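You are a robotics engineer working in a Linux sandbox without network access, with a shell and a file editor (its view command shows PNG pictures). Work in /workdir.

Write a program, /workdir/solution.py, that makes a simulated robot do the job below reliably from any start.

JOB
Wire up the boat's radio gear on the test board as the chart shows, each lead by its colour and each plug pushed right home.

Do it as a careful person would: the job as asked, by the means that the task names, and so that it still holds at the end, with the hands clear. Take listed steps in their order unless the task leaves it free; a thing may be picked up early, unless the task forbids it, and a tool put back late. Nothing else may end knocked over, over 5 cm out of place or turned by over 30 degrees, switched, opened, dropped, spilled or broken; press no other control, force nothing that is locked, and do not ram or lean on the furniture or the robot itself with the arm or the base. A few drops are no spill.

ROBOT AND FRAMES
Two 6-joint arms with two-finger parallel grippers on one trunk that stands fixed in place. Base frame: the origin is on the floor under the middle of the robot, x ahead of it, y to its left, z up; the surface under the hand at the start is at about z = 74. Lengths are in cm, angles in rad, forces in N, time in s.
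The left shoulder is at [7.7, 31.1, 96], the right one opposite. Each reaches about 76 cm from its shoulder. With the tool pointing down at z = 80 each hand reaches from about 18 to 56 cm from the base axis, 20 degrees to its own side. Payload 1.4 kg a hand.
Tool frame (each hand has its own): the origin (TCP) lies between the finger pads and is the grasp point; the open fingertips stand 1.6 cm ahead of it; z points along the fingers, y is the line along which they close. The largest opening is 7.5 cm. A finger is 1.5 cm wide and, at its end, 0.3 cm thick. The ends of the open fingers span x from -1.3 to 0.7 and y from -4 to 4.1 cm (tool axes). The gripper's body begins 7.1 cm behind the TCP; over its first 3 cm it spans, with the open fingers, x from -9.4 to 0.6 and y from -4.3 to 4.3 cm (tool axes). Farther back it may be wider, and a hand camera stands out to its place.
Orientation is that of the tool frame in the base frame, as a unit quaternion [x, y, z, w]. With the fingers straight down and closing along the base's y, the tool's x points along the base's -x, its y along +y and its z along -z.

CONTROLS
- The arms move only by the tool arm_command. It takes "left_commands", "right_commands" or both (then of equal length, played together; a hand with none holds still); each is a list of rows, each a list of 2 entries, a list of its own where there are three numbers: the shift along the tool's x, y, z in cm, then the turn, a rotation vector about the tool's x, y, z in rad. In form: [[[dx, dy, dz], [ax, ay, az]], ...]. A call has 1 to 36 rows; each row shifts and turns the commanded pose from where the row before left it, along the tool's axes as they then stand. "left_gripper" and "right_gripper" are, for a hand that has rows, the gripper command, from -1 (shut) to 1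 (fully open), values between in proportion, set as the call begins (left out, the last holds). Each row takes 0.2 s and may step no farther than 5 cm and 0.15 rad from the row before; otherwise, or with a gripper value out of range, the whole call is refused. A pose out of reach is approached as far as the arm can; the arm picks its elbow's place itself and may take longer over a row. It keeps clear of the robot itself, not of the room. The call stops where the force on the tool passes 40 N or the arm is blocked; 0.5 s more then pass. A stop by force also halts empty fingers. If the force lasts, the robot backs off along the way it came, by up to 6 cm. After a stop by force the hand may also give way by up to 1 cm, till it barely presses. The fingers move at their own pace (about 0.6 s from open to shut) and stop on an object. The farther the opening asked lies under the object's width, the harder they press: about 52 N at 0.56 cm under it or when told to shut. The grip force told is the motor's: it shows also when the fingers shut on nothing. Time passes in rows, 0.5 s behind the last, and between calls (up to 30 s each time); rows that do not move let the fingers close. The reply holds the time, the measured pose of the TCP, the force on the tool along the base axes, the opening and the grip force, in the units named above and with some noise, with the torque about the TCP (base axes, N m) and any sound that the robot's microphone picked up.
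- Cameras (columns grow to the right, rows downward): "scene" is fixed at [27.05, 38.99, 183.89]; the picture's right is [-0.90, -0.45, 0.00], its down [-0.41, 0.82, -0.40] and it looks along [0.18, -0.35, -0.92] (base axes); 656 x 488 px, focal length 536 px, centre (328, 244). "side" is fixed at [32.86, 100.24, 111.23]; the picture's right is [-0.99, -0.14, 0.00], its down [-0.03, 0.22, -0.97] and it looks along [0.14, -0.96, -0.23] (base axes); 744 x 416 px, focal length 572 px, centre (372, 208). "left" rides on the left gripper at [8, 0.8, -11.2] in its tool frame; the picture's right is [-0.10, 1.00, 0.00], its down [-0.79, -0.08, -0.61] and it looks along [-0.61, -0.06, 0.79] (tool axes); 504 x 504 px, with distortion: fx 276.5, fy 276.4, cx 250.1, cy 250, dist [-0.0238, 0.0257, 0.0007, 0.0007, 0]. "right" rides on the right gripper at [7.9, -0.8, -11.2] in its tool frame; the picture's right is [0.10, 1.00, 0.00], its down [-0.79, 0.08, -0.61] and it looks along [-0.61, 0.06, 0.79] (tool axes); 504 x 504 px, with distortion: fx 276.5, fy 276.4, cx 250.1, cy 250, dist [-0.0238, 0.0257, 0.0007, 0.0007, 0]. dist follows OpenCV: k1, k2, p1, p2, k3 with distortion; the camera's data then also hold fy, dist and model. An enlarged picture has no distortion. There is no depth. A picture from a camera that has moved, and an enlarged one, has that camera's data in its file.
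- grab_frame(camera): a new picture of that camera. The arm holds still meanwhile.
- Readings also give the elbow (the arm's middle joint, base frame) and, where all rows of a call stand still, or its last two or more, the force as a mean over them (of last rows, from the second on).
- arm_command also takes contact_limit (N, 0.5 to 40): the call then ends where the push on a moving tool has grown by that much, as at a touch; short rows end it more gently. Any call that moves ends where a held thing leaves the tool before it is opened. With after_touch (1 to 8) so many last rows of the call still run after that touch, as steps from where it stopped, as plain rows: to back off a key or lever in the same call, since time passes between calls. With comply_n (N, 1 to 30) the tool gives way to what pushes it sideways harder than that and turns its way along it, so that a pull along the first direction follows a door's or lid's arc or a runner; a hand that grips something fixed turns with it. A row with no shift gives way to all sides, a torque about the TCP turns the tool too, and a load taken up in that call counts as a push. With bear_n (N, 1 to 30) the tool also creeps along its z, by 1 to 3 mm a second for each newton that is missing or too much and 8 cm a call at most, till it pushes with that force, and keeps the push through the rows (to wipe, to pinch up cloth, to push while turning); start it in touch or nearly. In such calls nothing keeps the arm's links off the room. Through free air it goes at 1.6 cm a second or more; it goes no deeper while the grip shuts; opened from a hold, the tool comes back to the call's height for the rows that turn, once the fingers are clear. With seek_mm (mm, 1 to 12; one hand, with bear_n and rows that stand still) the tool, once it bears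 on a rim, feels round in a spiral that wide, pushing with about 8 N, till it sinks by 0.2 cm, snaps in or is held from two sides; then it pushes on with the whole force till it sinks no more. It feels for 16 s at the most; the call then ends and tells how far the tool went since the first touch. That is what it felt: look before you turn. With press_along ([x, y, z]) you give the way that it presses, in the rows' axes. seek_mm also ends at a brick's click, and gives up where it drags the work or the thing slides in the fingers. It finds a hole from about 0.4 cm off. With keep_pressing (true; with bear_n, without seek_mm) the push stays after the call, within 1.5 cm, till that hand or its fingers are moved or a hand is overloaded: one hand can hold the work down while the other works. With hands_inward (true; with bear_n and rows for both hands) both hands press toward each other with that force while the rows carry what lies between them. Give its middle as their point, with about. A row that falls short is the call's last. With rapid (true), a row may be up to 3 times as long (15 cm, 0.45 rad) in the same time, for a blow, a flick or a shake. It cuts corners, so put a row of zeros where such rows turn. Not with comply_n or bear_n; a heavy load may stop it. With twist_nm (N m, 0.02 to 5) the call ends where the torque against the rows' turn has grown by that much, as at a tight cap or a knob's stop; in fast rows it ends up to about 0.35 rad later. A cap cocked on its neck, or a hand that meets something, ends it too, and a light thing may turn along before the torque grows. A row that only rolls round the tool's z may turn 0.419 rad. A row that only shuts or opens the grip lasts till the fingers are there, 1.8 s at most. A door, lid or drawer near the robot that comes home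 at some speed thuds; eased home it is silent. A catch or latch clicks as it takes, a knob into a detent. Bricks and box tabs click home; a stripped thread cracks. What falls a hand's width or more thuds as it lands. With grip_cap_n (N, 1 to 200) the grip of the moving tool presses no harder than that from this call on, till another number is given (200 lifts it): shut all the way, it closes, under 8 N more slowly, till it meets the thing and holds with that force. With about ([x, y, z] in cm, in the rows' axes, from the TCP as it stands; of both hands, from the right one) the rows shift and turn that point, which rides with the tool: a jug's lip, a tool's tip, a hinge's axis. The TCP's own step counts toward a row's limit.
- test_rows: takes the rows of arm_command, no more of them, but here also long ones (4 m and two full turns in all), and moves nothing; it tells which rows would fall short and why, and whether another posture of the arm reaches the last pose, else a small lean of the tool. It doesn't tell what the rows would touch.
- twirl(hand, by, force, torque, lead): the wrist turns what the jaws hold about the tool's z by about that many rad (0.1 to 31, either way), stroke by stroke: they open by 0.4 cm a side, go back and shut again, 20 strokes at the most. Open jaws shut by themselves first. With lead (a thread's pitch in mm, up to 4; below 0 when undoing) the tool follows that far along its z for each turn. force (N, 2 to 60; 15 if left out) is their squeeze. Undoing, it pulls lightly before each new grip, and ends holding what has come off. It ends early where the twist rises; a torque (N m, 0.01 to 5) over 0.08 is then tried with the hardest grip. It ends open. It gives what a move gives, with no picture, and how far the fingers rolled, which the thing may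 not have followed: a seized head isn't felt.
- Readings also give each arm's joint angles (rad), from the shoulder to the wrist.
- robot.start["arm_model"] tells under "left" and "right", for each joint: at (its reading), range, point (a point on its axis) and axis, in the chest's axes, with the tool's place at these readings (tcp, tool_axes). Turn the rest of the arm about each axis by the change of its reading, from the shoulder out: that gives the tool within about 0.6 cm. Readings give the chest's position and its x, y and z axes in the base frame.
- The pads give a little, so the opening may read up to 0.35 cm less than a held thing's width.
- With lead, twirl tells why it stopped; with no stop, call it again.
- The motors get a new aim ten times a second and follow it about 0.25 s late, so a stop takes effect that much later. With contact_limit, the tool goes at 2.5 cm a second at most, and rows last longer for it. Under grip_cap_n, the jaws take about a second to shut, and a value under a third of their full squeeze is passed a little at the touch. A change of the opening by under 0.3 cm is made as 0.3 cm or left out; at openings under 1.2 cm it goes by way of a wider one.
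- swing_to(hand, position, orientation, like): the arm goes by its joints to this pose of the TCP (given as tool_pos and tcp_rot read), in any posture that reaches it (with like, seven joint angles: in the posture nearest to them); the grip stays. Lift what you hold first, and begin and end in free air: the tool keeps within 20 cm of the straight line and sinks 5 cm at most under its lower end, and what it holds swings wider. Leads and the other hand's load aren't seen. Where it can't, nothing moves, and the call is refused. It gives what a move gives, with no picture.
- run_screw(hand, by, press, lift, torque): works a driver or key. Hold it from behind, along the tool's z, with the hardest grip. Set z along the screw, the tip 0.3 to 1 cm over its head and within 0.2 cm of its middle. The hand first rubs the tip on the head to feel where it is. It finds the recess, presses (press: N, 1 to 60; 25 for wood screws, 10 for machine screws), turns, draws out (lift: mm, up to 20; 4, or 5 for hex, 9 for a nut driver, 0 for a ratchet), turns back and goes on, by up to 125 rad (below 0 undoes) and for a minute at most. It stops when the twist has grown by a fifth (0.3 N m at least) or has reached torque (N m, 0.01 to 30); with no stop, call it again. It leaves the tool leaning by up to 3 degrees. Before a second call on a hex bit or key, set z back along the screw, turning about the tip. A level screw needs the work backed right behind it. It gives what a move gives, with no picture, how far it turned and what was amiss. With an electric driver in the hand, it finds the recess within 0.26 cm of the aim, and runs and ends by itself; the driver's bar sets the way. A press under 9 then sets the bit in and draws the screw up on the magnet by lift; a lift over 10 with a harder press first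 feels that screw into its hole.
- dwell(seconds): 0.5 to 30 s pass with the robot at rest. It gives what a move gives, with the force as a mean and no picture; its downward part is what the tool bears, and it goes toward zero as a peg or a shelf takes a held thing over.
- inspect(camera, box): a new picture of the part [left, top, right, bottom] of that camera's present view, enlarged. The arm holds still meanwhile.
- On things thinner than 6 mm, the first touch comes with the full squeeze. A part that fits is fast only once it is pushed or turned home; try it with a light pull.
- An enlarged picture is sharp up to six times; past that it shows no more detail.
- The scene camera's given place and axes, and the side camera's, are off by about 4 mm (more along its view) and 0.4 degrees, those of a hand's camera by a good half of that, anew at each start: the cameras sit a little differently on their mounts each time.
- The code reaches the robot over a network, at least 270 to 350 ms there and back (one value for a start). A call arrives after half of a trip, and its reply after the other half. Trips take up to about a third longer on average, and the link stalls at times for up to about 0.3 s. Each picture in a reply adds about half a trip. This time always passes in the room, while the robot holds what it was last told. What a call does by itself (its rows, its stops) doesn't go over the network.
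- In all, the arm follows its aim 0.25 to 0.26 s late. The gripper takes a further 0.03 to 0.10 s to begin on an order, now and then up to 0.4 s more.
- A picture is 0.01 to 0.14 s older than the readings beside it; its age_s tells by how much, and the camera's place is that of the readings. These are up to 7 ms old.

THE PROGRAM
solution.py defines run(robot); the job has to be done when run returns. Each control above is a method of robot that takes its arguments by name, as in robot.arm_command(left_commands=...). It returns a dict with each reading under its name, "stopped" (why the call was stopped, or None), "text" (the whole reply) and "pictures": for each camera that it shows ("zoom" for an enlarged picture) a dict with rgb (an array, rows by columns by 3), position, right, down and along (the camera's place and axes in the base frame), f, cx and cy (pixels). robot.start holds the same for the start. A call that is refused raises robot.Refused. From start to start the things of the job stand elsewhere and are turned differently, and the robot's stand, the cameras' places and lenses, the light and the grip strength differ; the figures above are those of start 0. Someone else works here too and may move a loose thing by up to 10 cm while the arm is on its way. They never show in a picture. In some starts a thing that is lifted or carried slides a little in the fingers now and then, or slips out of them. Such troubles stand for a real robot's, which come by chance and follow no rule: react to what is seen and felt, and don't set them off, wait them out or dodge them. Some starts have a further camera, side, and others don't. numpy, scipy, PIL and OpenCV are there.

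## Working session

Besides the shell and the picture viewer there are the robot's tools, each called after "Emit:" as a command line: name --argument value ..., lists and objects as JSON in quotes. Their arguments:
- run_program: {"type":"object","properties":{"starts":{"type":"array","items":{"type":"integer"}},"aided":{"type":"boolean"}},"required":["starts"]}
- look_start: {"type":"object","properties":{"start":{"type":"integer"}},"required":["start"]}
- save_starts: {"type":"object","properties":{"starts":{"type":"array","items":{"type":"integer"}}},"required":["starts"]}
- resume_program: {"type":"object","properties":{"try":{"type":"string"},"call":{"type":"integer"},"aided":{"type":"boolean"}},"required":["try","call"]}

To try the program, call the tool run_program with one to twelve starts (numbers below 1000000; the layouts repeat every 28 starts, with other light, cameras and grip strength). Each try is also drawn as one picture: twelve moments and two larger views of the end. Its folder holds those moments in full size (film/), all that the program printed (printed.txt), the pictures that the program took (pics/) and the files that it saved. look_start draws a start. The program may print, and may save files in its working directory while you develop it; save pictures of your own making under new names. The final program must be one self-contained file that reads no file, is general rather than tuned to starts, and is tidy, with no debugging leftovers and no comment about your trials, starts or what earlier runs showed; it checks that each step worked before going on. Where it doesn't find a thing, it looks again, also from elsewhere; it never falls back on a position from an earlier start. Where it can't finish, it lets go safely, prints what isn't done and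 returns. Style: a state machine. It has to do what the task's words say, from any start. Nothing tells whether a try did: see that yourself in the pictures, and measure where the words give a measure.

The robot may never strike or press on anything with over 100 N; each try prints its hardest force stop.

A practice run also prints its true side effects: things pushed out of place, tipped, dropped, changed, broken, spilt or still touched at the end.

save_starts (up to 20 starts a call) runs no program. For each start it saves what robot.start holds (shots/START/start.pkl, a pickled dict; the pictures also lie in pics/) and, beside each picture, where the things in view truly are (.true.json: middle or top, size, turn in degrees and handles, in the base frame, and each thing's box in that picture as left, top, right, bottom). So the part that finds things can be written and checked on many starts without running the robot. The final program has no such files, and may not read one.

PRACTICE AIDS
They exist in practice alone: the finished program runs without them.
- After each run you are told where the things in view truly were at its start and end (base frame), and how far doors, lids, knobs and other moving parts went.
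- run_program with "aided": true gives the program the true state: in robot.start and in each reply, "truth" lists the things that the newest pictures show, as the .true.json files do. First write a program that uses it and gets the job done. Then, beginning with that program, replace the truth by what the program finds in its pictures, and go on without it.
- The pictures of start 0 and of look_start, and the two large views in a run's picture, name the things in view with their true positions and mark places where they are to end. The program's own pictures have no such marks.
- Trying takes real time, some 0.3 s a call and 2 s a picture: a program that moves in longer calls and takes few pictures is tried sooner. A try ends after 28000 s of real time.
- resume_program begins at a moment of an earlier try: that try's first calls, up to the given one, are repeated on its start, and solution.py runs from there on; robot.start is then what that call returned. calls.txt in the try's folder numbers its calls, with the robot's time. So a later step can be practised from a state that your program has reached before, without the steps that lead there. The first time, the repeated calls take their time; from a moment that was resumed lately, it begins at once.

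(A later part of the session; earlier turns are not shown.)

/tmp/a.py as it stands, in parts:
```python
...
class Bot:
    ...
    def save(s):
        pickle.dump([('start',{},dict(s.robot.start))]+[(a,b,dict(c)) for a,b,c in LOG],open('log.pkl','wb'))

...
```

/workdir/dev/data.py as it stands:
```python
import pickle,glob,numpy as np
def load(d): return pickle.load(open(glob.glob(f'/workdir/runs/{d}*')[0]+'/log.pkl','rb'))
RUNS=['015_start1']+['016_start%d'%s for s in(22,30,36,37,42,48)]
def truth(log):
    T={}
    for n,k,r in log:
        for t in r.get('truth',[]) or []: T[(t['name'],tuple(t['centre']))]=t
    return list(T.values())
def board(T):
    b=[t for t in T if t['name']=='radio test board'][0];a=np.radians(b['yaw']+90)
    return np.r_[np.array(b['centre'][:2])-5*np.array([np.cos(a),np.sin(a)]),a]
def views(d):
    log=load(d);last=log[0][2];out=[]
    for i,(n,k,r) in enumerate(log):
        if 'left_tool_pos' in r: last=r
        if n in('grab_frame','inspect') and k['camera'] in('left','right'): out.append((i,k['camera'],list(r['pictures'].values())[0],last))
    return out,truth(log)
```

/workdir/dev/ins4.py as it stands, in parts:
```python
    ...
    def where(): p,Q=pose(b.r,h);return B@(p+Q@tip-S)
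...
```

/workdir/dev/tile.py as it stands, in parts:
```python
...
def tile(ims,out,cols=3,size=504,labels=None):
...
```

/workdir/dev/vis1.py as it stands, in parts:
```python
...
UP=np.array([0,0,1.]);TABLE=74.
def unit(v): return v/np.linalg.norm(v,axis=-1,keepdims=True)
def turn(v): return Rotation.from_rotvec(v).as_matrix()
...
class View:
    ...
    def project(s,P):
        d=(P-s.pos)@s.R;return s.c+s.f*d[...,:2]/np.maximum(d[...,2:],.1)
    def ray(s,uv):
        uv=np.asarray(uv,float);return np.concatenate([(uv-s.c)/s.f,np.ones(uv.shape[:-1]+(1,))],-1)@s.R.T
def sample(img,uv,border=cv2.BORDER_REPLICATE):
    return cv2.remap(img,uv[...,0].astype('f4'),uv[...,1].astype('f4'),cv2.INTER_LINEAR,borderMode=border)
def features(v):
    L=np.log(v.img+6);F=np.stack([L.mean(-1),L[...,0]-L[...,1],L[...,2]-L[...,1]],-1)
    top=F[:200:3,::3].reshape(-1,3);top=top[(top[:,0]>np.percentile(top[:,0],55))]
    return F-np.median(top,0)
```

View /workdir/v/t.png

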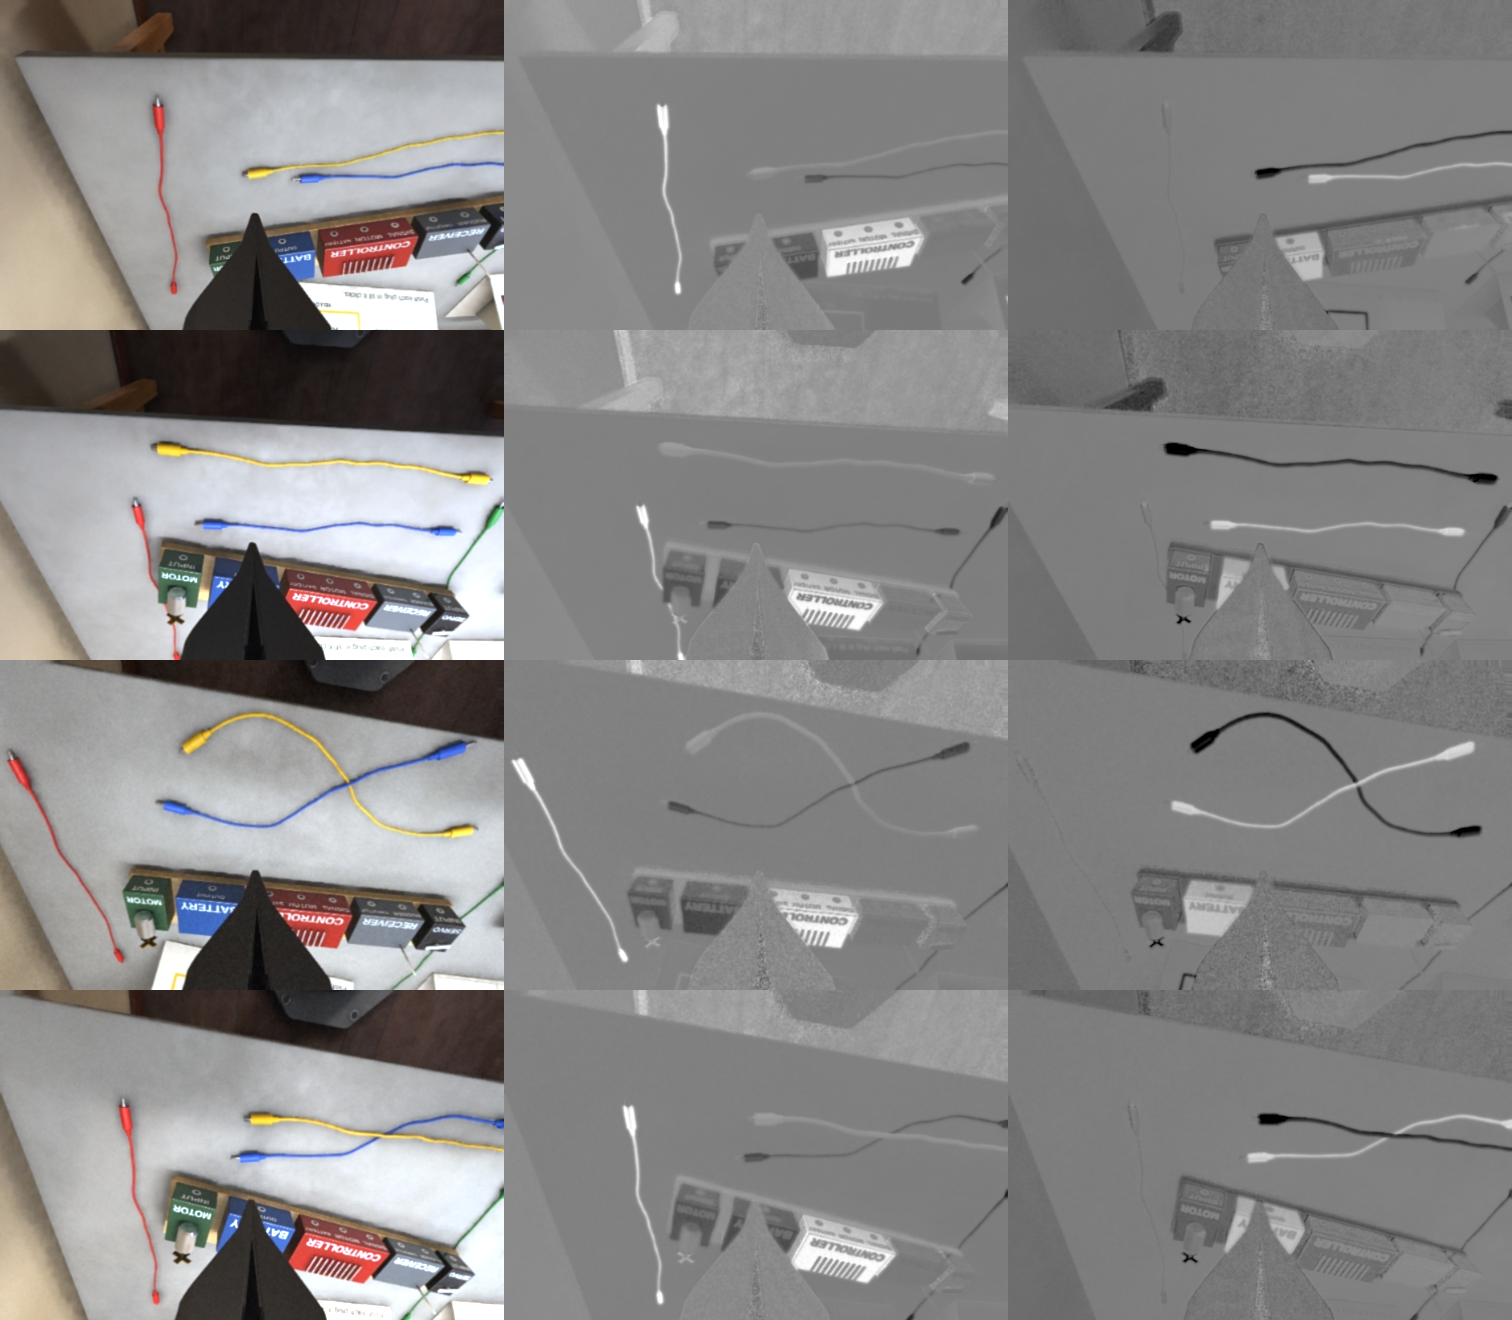

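```bash
cd /workdir; cat > dev/vis2.py <<'E'
from vis1 import *
BOXES=np.array([[0,-26.5,.3,10,26.5,2.1],[0,20.8,2.1,8,25.75,7.05],[0,9.7,2.1,7,19.4,6.6],[0,-6.6,2.1,8,8.1,7.0],[0,-18.05,2.1,7,-8.1,6.8],[0,-25.75,2.1,8,-19.8,6.5]])
SHADES=np.array([[-.8,.3,-.55],[-1.8,0,0],[-1.,-.05,.1],[-1.,1.0,0],[-1.,-.55,.55],[-1.3,-.35,-.25],[-.2,0,0]])
WEIGH=np.array([.35,1,1])
def frame(b): return np.array([b[0],b[1],TABLE]),turn(UP*b[2])
def cast(o,D):
    inv=1/np.where(abs(D)<1e-9,1e-9,D)[...,None,:];a=(BOXES[:,:3]-o)*inv;b=(BOXES[:,3:]-o)*inv
    near=np.minimum(a,b).max(-1);far=np.maximum(a,b).min(-1);t=np.where((near<far)&(near>0),near,np.inf)
    return np.where(np.isfinite(t.min(-1)),t.argmin(-1),-1),t.min(-1)
def hand_mask(v,p,R,w):
    m=np.zeros(v.rgb.shape[:2],'u1')
    def hull(P): cv2.fillConvexPoly(m,cv2.convexHull(np.clip(v.project(p+np.array(P)@R.T),-3000,3000).astype('i4')),1)
    prof=[(1.9,-.9,.5),(-1,-2.7,1.15),(-3,-4.2,2.),(-5.3,-6.8,2.8),(-7,-9.4,2.8)]
    for s in(1,-1):
        for a,b in zip(prof,prof[1:]): hull([[x,s*(w/2+y),z] for z,x0,y0 in(a,b) for x in(x0,.8) for y in(-.2,y0)])
    hull([[x,y,z] for x in(-9.4,.8) for y in(-6.5,6.5) for z in(-6.8,-10)]+[[-3,y,-16] for y in(-5,5)])
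    return m>0
def edge_points(step):
    P=[];T=[]
    for b in BOXES:
        for k in range(3):
            i,j=[a for a in range(3) if a!=k];n=max(2,int((b[k+3]-b[k])/step*(1 if k==1 else 1.6)))
            for u in(b[i],b[i+3]):
                for w in(b[j],b[j+3]):
                    q=np.zeros((n,3));q[:,k]=np.linspace(b[k]+.4,b[k+3]-.4,n);q[:,i]=u;q[:,j]=w;P.append(q);T.append(np.tile(np.eye(3)[k],(n,1)))
    P,T=np.vstack(P),np.vstack(T);_,i=np.unique(P.round(2),axis=0,return_index=True);return P[i],T[i]
EP,ET=edge_points(.8)
def coarse(v,F,free,b0,span,dyaw):
    P=[];C=[]
    for k,b in enumerate(BOXES):
        ys=np.arange(b[1]+.5,b[4],1.)
        for x,z in([(0,1.2)] if k==0 else [(0,2.7),(0,b[5]-.5),(.5,b[5]),(3.8,b[5]),(6,b[5])]):
            P+= [[x,y,z] for y in ys];C+=[k]*len(ys)
    P+=[[-2.5,y,0] for y in np.arange(-26,27,2.)];C+=[6]*27
    P=np.array(P);C=np.array(C)
    like=np.exp(-(((F[:,:,None]-SHADES)*WEIGH)**2).sum(-1)/(2*.25**2));like=like/(like.sum(-1,keepdims=True)+.05)
    like=(like-.25)*free[...,None];best=(-1e9,None)
    gx,gy=np.meshgrid(np.arange(-span[0],span[0]+.1,.5),np.arange(-span[1],span[1]+.1,.5));G=np.stack([gx.ravel(),gy.ravel(),0*gx.ravel()],1)
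    like=[cv2.GaussianBlur(like[...,k].astype('f4'),(0,0),2) for k in range(7)]
    for a in b0[2]+np.arange(-dyaw,dyaw+.01,.03):
        o,M=frame([b0[0],b0[1],a]);uv=v.project(o+G[:,None]+P@M.T)
        s=sum(sample(like[k],uv[:,C==k],cv2.BORDER_CONSTANT).sum(1)*(1.,.6,.6,1,1,1,.5)[k] for k in range(7));i=s.argmax()
        if s[i]>best[0]: best=(s[i],np.array([b0[0]+G[i,0],b0[1]+G[i,1],a]))
    return best
def register(v,F,free,p,b0,b1,sb,reaches=(1.2,.8,.5,.3,.25)):
    pos0,R0=v.pos.copy(),v.R.copy();x=np.r_[np.zeros(6),b1];x0=np.r_[np.zeros(6),b0];sig=np.r_[[.05]*3,[.5]*3,sb]
    def put(x): Q=turn(x[:3]);v.pos=p+x[3:6]+Q@(pos0-p);v.R=Q@R0;return frame(x[6:])
    for reach in reaches:
        o,M=put(x);c=(v.pos-o)@M;uv=v.project(o+EP@M.T);t=unit(v.project(o+(EP+.05*ET)@M.T)-uv);n=t[:,::-1]*[1,-1]
        A,B=(cast(c,v.ray(uv+s*n)@M)[0] for s in(-1.5,1.5));k=(A!=B)&(cast(c,EP-c)[1]>.99)&(sample(free.astype('f4'),uv[None],cv2.BORDER_CONSTANT)[0]>.99)
        P,uv,n,A,B=EP[k],uv[k],n[k],SHADES[A[k]]*WEIGH,SHADES[B[k]]*WEIGH
        px=v.f/np.linalg.norm(P-c,axis=1);g=np.linspace(-1,1,61);w=.3*px;r=reach*px;tt=g*(r+w)[:,None]
        prof=sample(F,uv[:,None]+tt[...,None]*n[:,None])*WEIGH;d=A-B;a=np.clip(((prof-B[:,None])*d[:,None]).sum(-1)/(d*d).sum(-1)[:,None],-.2,1.2)
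        m=max(2,int(round(30*.3/(reach+.3))));cs=np.cumsum(np.c_[np.zeros(len(a)),a],1);st=(2*cs[:,m:-m]-cs[:,:-2*m]-cs[:,2*m:])/m
        st=st*(1-.2*np.linspace(-1,1,st.shape[1])**2);i=st.argmax(1).clip(1,st.shape[1]-2);j=np.arange(len(i));y0,y1,y2=st[j,i-1],st[j,i],st[j,i+1]
        off=(i+m-.5+np.clip(.5*(y0-y2)/np.minimum(y0-2*y1+y2,-1e-6),-1,1)-30)/30*(r+w);q=uv+off[:,None]*n;ok=y1>.35
        def err(x): o,M=put(x);return ((v.project(o+P@M.T)-q)*n).sum(1)
        s=np.maximum(.8,r/4)[ok]
        def res(x): e=err(x)[ok]/s;return np.r_[np.sign(e)*np.sqrt(np.log1p(e*e))*.7,(x-x0)/sig]
        x=least_squares(res,x,x_scale=sig.clip(0,1)).x
    e=err(x);good=ok&(abs(e)<np.maximum(1.,.1*px))
    return x,good,ok,q,P,e,px
E
cat > dev/t1.py <<'E'
import sys,time;sys.path.insert(0,'dev')
from data import *;from tile import tile;from vis2 import *
ims=[]
for d in RUNS:
    V,T=views(d);bt=board(T)
    for i,h,pic,r in V:
        v=View(pic);F=features(v);p=np.array(r[h+'_tool_pos']);R=Rotation.from_quat(r[h+'_tcp_rot']).as_matrix()
        hm=hand_mask(v,p,R,r[h+'_grip_width']);t=time.time()
        s,b=coarse(v,F,~hm,[49,-6,0],(10,16),.3);t1=time.time()-t
        x,good,ok,q,P,e,px=register(v,F,~hm,p,bt,b,[.05,.05,.005])
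        print(d[4:],i,h[0],'%.0f'%s,(b-bt)*[1,1,57.3],'rot',np.degrees(x[:3]),'sh',x[3:6],good.sum(),ok.sum(),len(ok),'%.1f %.1f'%(t1,time.time()-t))
        im=cv2.resize(v.rgb,None,fx=2,fy=2);im[cv2.resize(hm.astype('u1'),None,fx=2,fy=2)>0,2]=120
        for a,g,k in zip(q,good,ok):
            if k: cv2.circle(im,tuple(int(u) for u in (a*2+.5)*16),24,(0,255,0) if g else (255,0,255),-1,cv2.LINE_AA,4)
        ims.append(im[250:750])
from PIL import Image
Image.fromarray(np.vstack([np.hstack(ims[i:i+2]) for i in(0,2,4)])).save('v/t.png')
E
python dev/t1.py
```

```text
start1 4 l 44 [-2.56  1.78 -2.12] rot [-1.01 -2.02  1.08] sh [-0.02  0.42  0.08] 42 42 353 1.2 1.2
start1 5 r 41 [-4.06 -1.72  6.47] rot [ 2.69 -3.79 -2.79] sh [-0.1  -0.09  0.33] 51 54 320 1.1 1.2
start1 7 l 27 [-2.56  1.28 -2.12] rot [ 0.16 -3.18  2.2 ] sh [0.09 0.12 0.03] 29 29 258 1.1 1.2
start1 9 r 60 [-0.56 -1.22  6.47] rot [ 3.73 -0.44 -3.38] sh [-0.42  0.47  0.32] 133 135 439 1.1 1.2
start22 4 l 53 [ 3.22 -3.07 -2.03] rot [2.05 2.51 0.72] sh [-0.06  0.06 -0.12] 18 19 247 1.1 1.1
start22 5 r 26 [-0.28  0.43  4.84] rot [ 1.06 -0.13 -2.63] sh [-0.36 -0.29  0.19] 50 54 354 1.1 1.2
start22 7 l 21 [ 1.72  0.93 -2.03] rot [ 0.1   1.   -0.54] sh [-0.12  0.02 -0.01] 16 17 234 1.0 1.1
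start22 9 r 56 [1.72 0.43 3.12] rot [ 0.84  1.72 -2.97] sh [-0.6  -0.36  0.21] 90 96 396 1.1 1.2
start30 4 l 51 [-0.1  -0.13  3.16] rot [ 2.75 -3.91 -2.5 ] sh [0.3  0.39 0.08] 54 56 291 1.1 1.2
start30 5 r 47 [ 2.4   1.87 -3.72] rot [-2.99  1.59 -0.37] sh [-0.21 -0.18 -0.18] 70 74 365 1.1 1.2
start30 7 l 8 [0.9  0.37 1.44] rot [-0.93 -1.2  -2.08] sh [-0.01 -0.04  0.04] 6 6 173 1.1 1.1
start30 9 r 63 [ 0.4   3.37 -3.72] rot [-3.98  1.17  1.1 ] sh [ 0.16 -1.59 -0.14] 63 71 369 1.1 1.1
start36 4 l 58 [ 1.52 -1.47 -0.31] rot [ 1.6   0.77 -0.63] sh [-0.25  0.34  0.17] 23 24 251 1.2 1.2
start36 5 r 35 [ 1.52 -1.97 -2.03] rot [1.3  0.61 3.62] sh [-0.1  -0.15 -0.2 ] 33 42 389 1.1 1.2
start36 7 l 25 [ 1.02  1.53 -2.03] rot [-0.1  -0.53 -1.26] sh [ 0.08 -0.42 -0.19] 16 17 243 1.2 1.2
start36 9 r 69 [ 1.52 -0.47 -3.75] rot [-0.36  2.29  2.97] sh [-0.05 -0.54 -0.2 ] 86 100 431 1.1 1.2
start37 4 l 61 [ 1.36 -2.49  1.59] rot [ 3.63 -1.34 -1.62] sh [ 0.24  0.39 -0.28] 56 59 369 1.1 1.1
start37 5 r 42 [ 3.36  0.01 -7.  ] rot [-2.55  0.46  3.7 ] sh [-0.36  0.25 -0.03] 49 49 287 1.1 1.2
start37 7 l 19 [ 1.86 -0.49  1.59] rot [ 2.56  0.22 -1.08] sh [ 0.22  0.29 -0.06] 26 27 222 1.1 1.2
start37 9 r 68 [ 0.36  1.51 -7.  ] rot [-4.02  0.38  4.6 ] sh [ 0.12 -0.72 -0.06] 105 108 433 1.1 1.2
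start42 4 l 54 [-0.49 -0.65 -1.03] rot [ 1.67 -2.71 -0.16] sh [-0.07  0.39  0.07] 27 29 238 1.0 1.1
start42 5 r 33 [ 2.01 -0.65 -2.75] rot [-1.08  1.43  2.57] sh [-0.18 -0.28 -0.13] 71 74 346 1.2 1.3
start42 7 l 18 [-0.49 -0.15  0.69] rot [ 1.01 -2.38  0.87] sh [ 0.1  -0.05 -0.09] 25 25 205 1.2 1.2
start42 9 r 68 [ 1.01  0.85 -4.47] rot [-2.16  1.46  2.08] sh [ 0.03 -0.72 -0.37] 75 80 340 1.1 1.2
start48 4 l 43 [ 2.56 -3.19  3.31] rot [3.11 1.2  1.72] sh [-0.35  0.16 -0.32] 33 37 258 1.1 1.2
start48 5 r 34 [-2.44  0.81  1.59] rot [-0.81 -2.88 -2.02] sh [-0.12  0.34  0.04] 60 62 365 1.1 1.2
start48 7 l 7 [ 2.56 -0.69  1.59] rot [ 0.18  0.23 -2.61] sh [-0.03 -0.07  0.03] 6 6 190 1.1 1.2
start48 9 r 57 [-1.44  0.31  1.59] rot [ 1.41 -2.79 -1.6 ] sh [-0.13  0.15  0.25] 67 72 391 1.0 1.1
```

View /workdir/v/t.png

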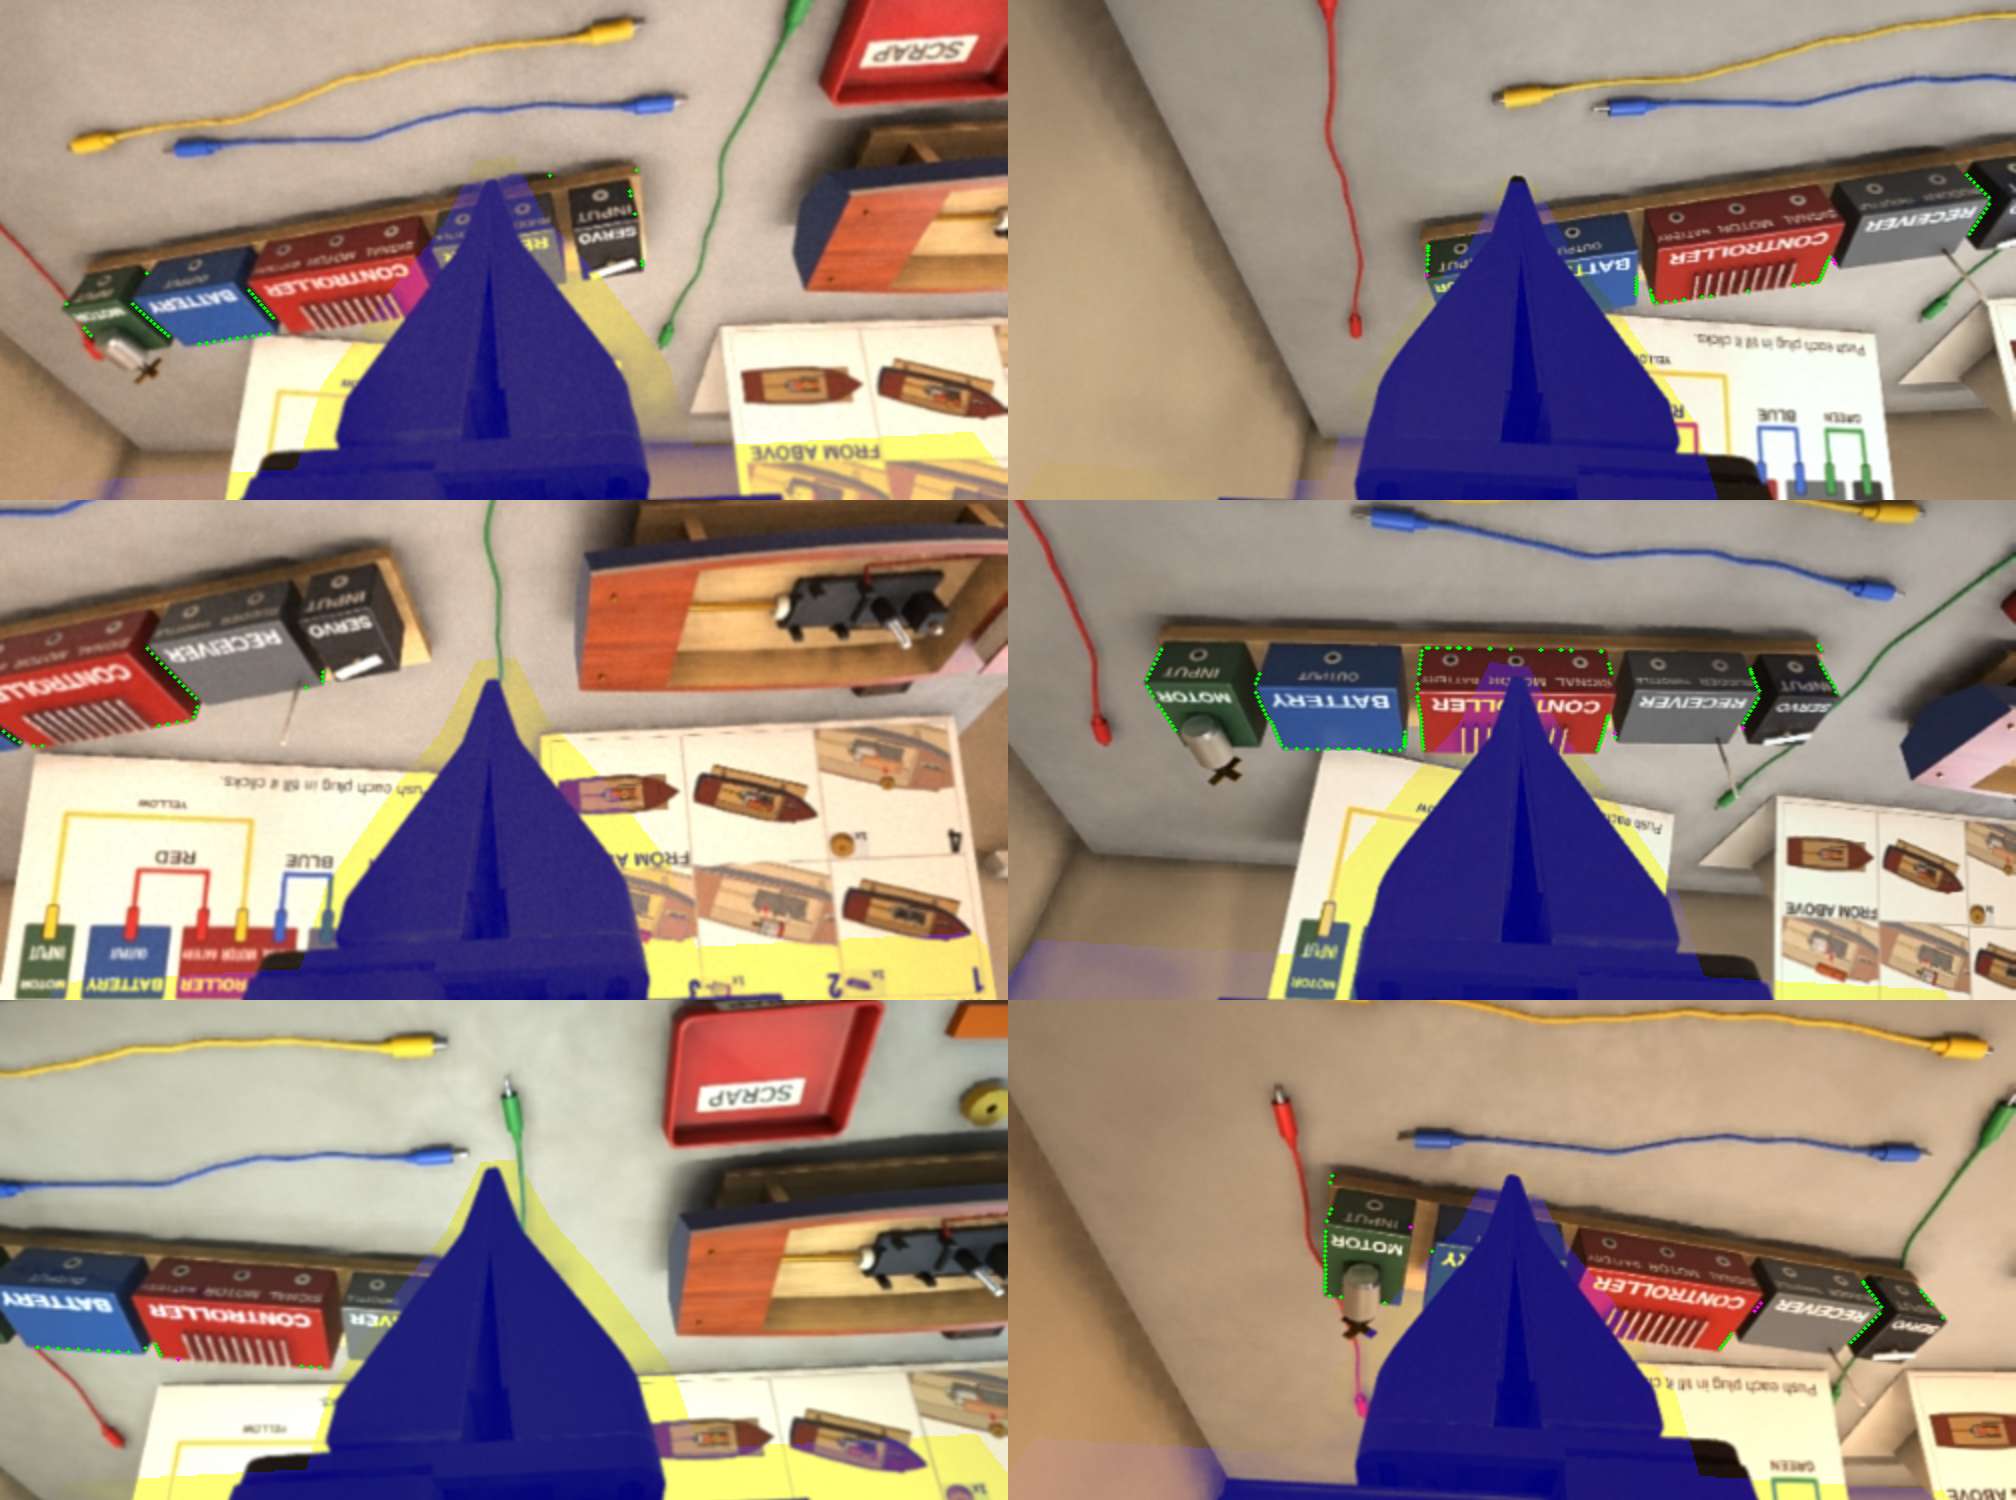

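```bash
cd /workdir; sed -i 's/px=v.f\/np.linalg.norm(P-c,axis=1);g=np.linspace(-1,1,61);w=.3\*px;r=reach\*px/px=v.f\/np.linalg.norm(P-c,axis=1);g=np.linspace(-1,1,61);w=wide*px;r=reach*px/; s/m=max(2,int(round(30\*.3\/(reach+.3))))/m=max(2,int(round(30*wide\/(reach+wide))))/; s/^    for reach in reaches:$/    wide=max(.3,4*np.linalg.norm(v.pos-frame(b1)[0])\/v.f*.8)\n    for reach in reaches:/; s/ok=y1>.35/ok=y1>.25/' dev/vis2.py
cat > dev/t2.py <<'E'
import sys,time;sys.path.insert(0,'dev')
from data import *;from tile import tile;from vis2 import *
import collections
C=collections.defaultdict(list);E=collections.defaultdict(list)
for d in RUNS:
    V,T=views(d);bt=board(T)
    for i,h,pic,r in V:
        if i==7: continue
        v=View(pic);F=features(v);p=np.array(r[h+'_tool_pos']);R=Rotation.from_quat(r[h+'_tcp_rot']).as_matrix()
        hm=hand_mask(v,p,R,r[h+'_grip_width'])
        s,b=coarse(v,F,~hm,bt,(6,6),.15)
        x,good,ok,q,P,e,px=register(v,F,~hm,p,bt,b,[.05,.05,.005])
        print(d[4:],i,h[0],'rot',np.degrees(x[:3]),'sh',x[3:6],good.sum(),ok.sum(),len(ok))
        o,M=frame(x[6:]);uv=np.stack(np.meshgrid(np.arange(504),np.arange(330)),-1);D=v.ray(uv)@M;c=(v.pos-o)@M;k,t=cast(c,D);X=c+D*np.where(k>=0,t,0)[...,None]
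        for j in range(6):
            for nm,m in(('front',abs(X[...,0])<1e-3),('top',abs(X[...,2]-BOXES[j,5])<1e-3)):
                m=cv2.erode((m&(k==j)&~hm[:330]).astype('u1'),np.ones((3,3)))>0
                if m.sum()>20: C[j,nm].append(np.median(F[:330][m],0))
        for Pi,qi,ei,oi,pi in zip(P,q,e,ok,px):
            if not oi: continue
            for j,bx in enumerate(BOXES):
                on=[(a,s) for a in range(3) for s in(0,1) if abs(Pi[a]-bx[a+3*s])<1e-6]
                if len(on)==2 and (Pi>=bx[:3]-1e-6).all() and (Pi<=bx[3:]+1e-6).all():
                    a,s=on[0];dv=np.zeros(3);dv[a]=.1;g=v.project(o+M@(Pi+dv))-v.project(o+M@Pi);dq=qi-v.project(o+M@Pi);n=dq/np.linalg.norm(dq)
                    if abs(g@n)>.15: E[j,tuple(on)].append(np.linalg.norm(dq)/(g@n)*.1)
for k in sorted(C): print(k,np.median(C[k],0),np.std(C[k],0))
for k in sorted(E): print(k,len(E[k]),'%.2f'%np.median(E[k]),end=' | ')
E
python dev/t2.py
```

```text
start1 4 l rot [-0.9  -2.79  1.5 ] sh [-0.56  0.06 -0.22] 279 284 349
start1 5 r rot [ 3.43 -3.88 -3.84] sh [-0.74  0.11 -0.31] 247 264 316
start1 9 r rot [ 4.22 -1.48 -3.28] sh [-0.79  0.28 -0.03] 339 363 436
start22 4 l rot [0.71 2.74 1.39] sh [-0.85  0.9  -0.39] 211 225 245
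start22 5 r rot [ 1.68 -0.12 -3.12] sh [-0.69 -0.29 -0.04] 249 268 346
start22 9 r rot [ 0.92  1.09 -2.96] sh [-0.81 -0.36  0.11] 313 338 399
start30 4 l rot [ 1.89 -3.02 -1.21] sh [-0.21  0.12 -0.22] 215 234 288
start30 5 r rot [-2.3   1.23  1.41] sh [-0.58 -1.19 -0.4 ] 265 287 361
start30 9 r rot [-4.09 -0.12  1.  ] sh [-0.25 -1.52 -0.5 ] 276 294 368
start36 4 l rot [0.49 0.97 0.73] sh [-0.65  0.11 -0.71] 179 201 233
start36 5 r rot [1.83 0.5  3.09] sh [-0.5  -0.06 -0.56] 277 297 378
start36 9 r rot [-0.51  1.43  3.02] sh [-0.34 -0.5  -0.36] 318 353 431
start37 4 l rot [ 2.81 -0.55  0.18] sh [-0.33  0.01 -0.51] 272 297 359
start37 5 r rot [-2.32  0.66  4.83] sh [-0.45 -0.35 -0.11] 222 237 288
start37 9 r rot [-3.67 -0.67  4.68] sh [-0.19 -0.91 -0.27] 325 361 434
start42 4 l rot [ 0.85 -1.87  0.99] sh [-0.46  0.27 -0.19] 191 209 233
start42 5 r rot [-0.4   1.53  2.27] sh [-0.32 -0.38 -0.33] 263 291 348
start42 9 r rot [-2.45  0.41  2.2 ] sh [-0.31 -0.68 -0.66] 277 299 341
start48 4 l rot [ 3.33  0.54 -0.16] sh [-0.35  0.73 -0.42] 185 200 264
start48 5 r rot [ 0.09 -3.59 -1.59] sh [-0.3  -0.29 -0.32] 244 270 367
start48 9 r rot [ 1.57 -4.89 -1.48] sh [-0.89  0.05 -0.46] 297 326 391
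(0, 'front') [-0.92  0.23 -0.37] [0.13 0.02 0.02]
(0, 'top') [-0.59  0.19 -0.29] [0.1  0.02 0.02]
(1, 'front') [-1.25  0.02 -0.02] [0.18 0.01 0.03]
(1, 'top') [-0.45 -0.01  0.03] [0.22 0.02 0.02]
(2, 'front') [-1.  0.  0.] [0.13 0.01 0.01]
(2, 'top') [-0.27 -0.04  0.07] [0.06 0.01 0.01]
(3, 'front') [-1.11  0.6  -0.05] [0.11 0.07 0.01]
(3, 'top') [-0.66  0.85 -0.09] [0.08 0.12 0.03]
(4, 'front') [-1.14 -0.16  0.33] [0.11 0.05 0.05]
(4, 'top') [-0.54 -0.49  0.59] [0.06 0.05 0.03]
(5, 'front') [-1.27 -0.13 -0.15] [0.1  0.03 0.03]
(5, 'top') [-0.81 -0.28 -0.25] [0.07 0.05 0.03]
(0, ((0, 0), (1, 0))) 28 0.04 | (0, ((0, 0), (1, 1))) 37 0.09 | (0, ((0, 0), (2, 0))) 1128 -0.03 | (0, ((0, 0), (2, 1))) 1829 0.02 | (0, ((0, 1), (2, 1))) 9 -0.03 | (0, ((1, 0), (2, 1))) 46 -0.01 | (0, ((1, 1), (2, 0))) 7 0.06 | (0, ((1, 1), (2, 1))) 20 -0.01 | (1, ((0, 0), (1, 0))) 11 0.22 | (1, ((0, 0), (1, 1))) 103 0.04 | (1, ((0, 0), (2, 0))) 178 0.05 | (1, ((1, 0), (2, 0))) 26 0.19 | (1, ((1, 0), (2, 1))) 8 0.10 | (1, ((1, 1), (2, 0))) 7 -0.09 | (1, ((1, 1), (2, 1))) 104 -0.12 | (2, ((0, 0), (1, 0))) 57 0.07 | (2, ((0, 0), (1, 1))) 122 -0.03 | (2, ((0, 0), (2, 0))) 438 -0.04 | (2, ((0, 1), (1, 0))) 23 -0.35 | (2, ((0, 1), (1, 1))) 2 -0.28 | (2, ((0, 1), (2, 1))) 8 -0.36 | (2, ((1, 0), (2, 0))) 34 0.16 | (2, ((1, 0), (2, 1))) 72 -0.02 | (2, ((1, 1), (2, 0))) 16 -0.05 | (2, ((1, 1), (2, 1))) 134 0.07 | (3, ((0, 0), (1, 0))) 76 -0.01 | (3, ((0, 0), (1, 1))) 75 0.08 | (3, ((0, 0), (2, 0))) 671 0.05 | (3, ((0, 1), (1, 1))) 26 -0.31 | (3, ((0, 1), (2, 1))) 145 -0.38 | (3, ((1, 0), (2, 0))) 33 0.14 | (3, ((1, 0), (2, 1))) 203 0.01 | (3, ((1, 1), (2, 0))) 39 0.00 | (3, ((1, 1), (2, 1))) 167 -0.03 | (4, ((0, 0), (1, 0))) 98 0.04 | (4, ((0, 0), (1, 1))) 23 0.13 | (4, ((0, 0), (2, 0))) 359 0.01 | (4, ((0,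 1), (1, 1))) 24 0.06 | (4, ((0, 1), (2, 1))) 165 0.12 | (4, ((1, 0), (2, 0))) 19 0.10 | (4, ((1, 0), (2, 1))) 175 0.01 | (4, ((1, 1), (2, 0))) 49 -0.08 | (4, ((1, 1), (2, 1))) 46 -0.02 | (5, ((0, 0), (1, 0))) 78 0.04 | (5, ((0, 0), (2, 0))) 178 0.04 | (5, ((0, 1), (1, 1))) 28 -0.52 | (5, ((0, 1), (2, 1))) 32 -0.34 | (5, ((1, 0), (2, 1))) 152 0.01 | (5, ((1, 1), (2, 0))) 38 -0.15 | (5, ((1, 1), (2, 1))) 27 -0.07 | 
```

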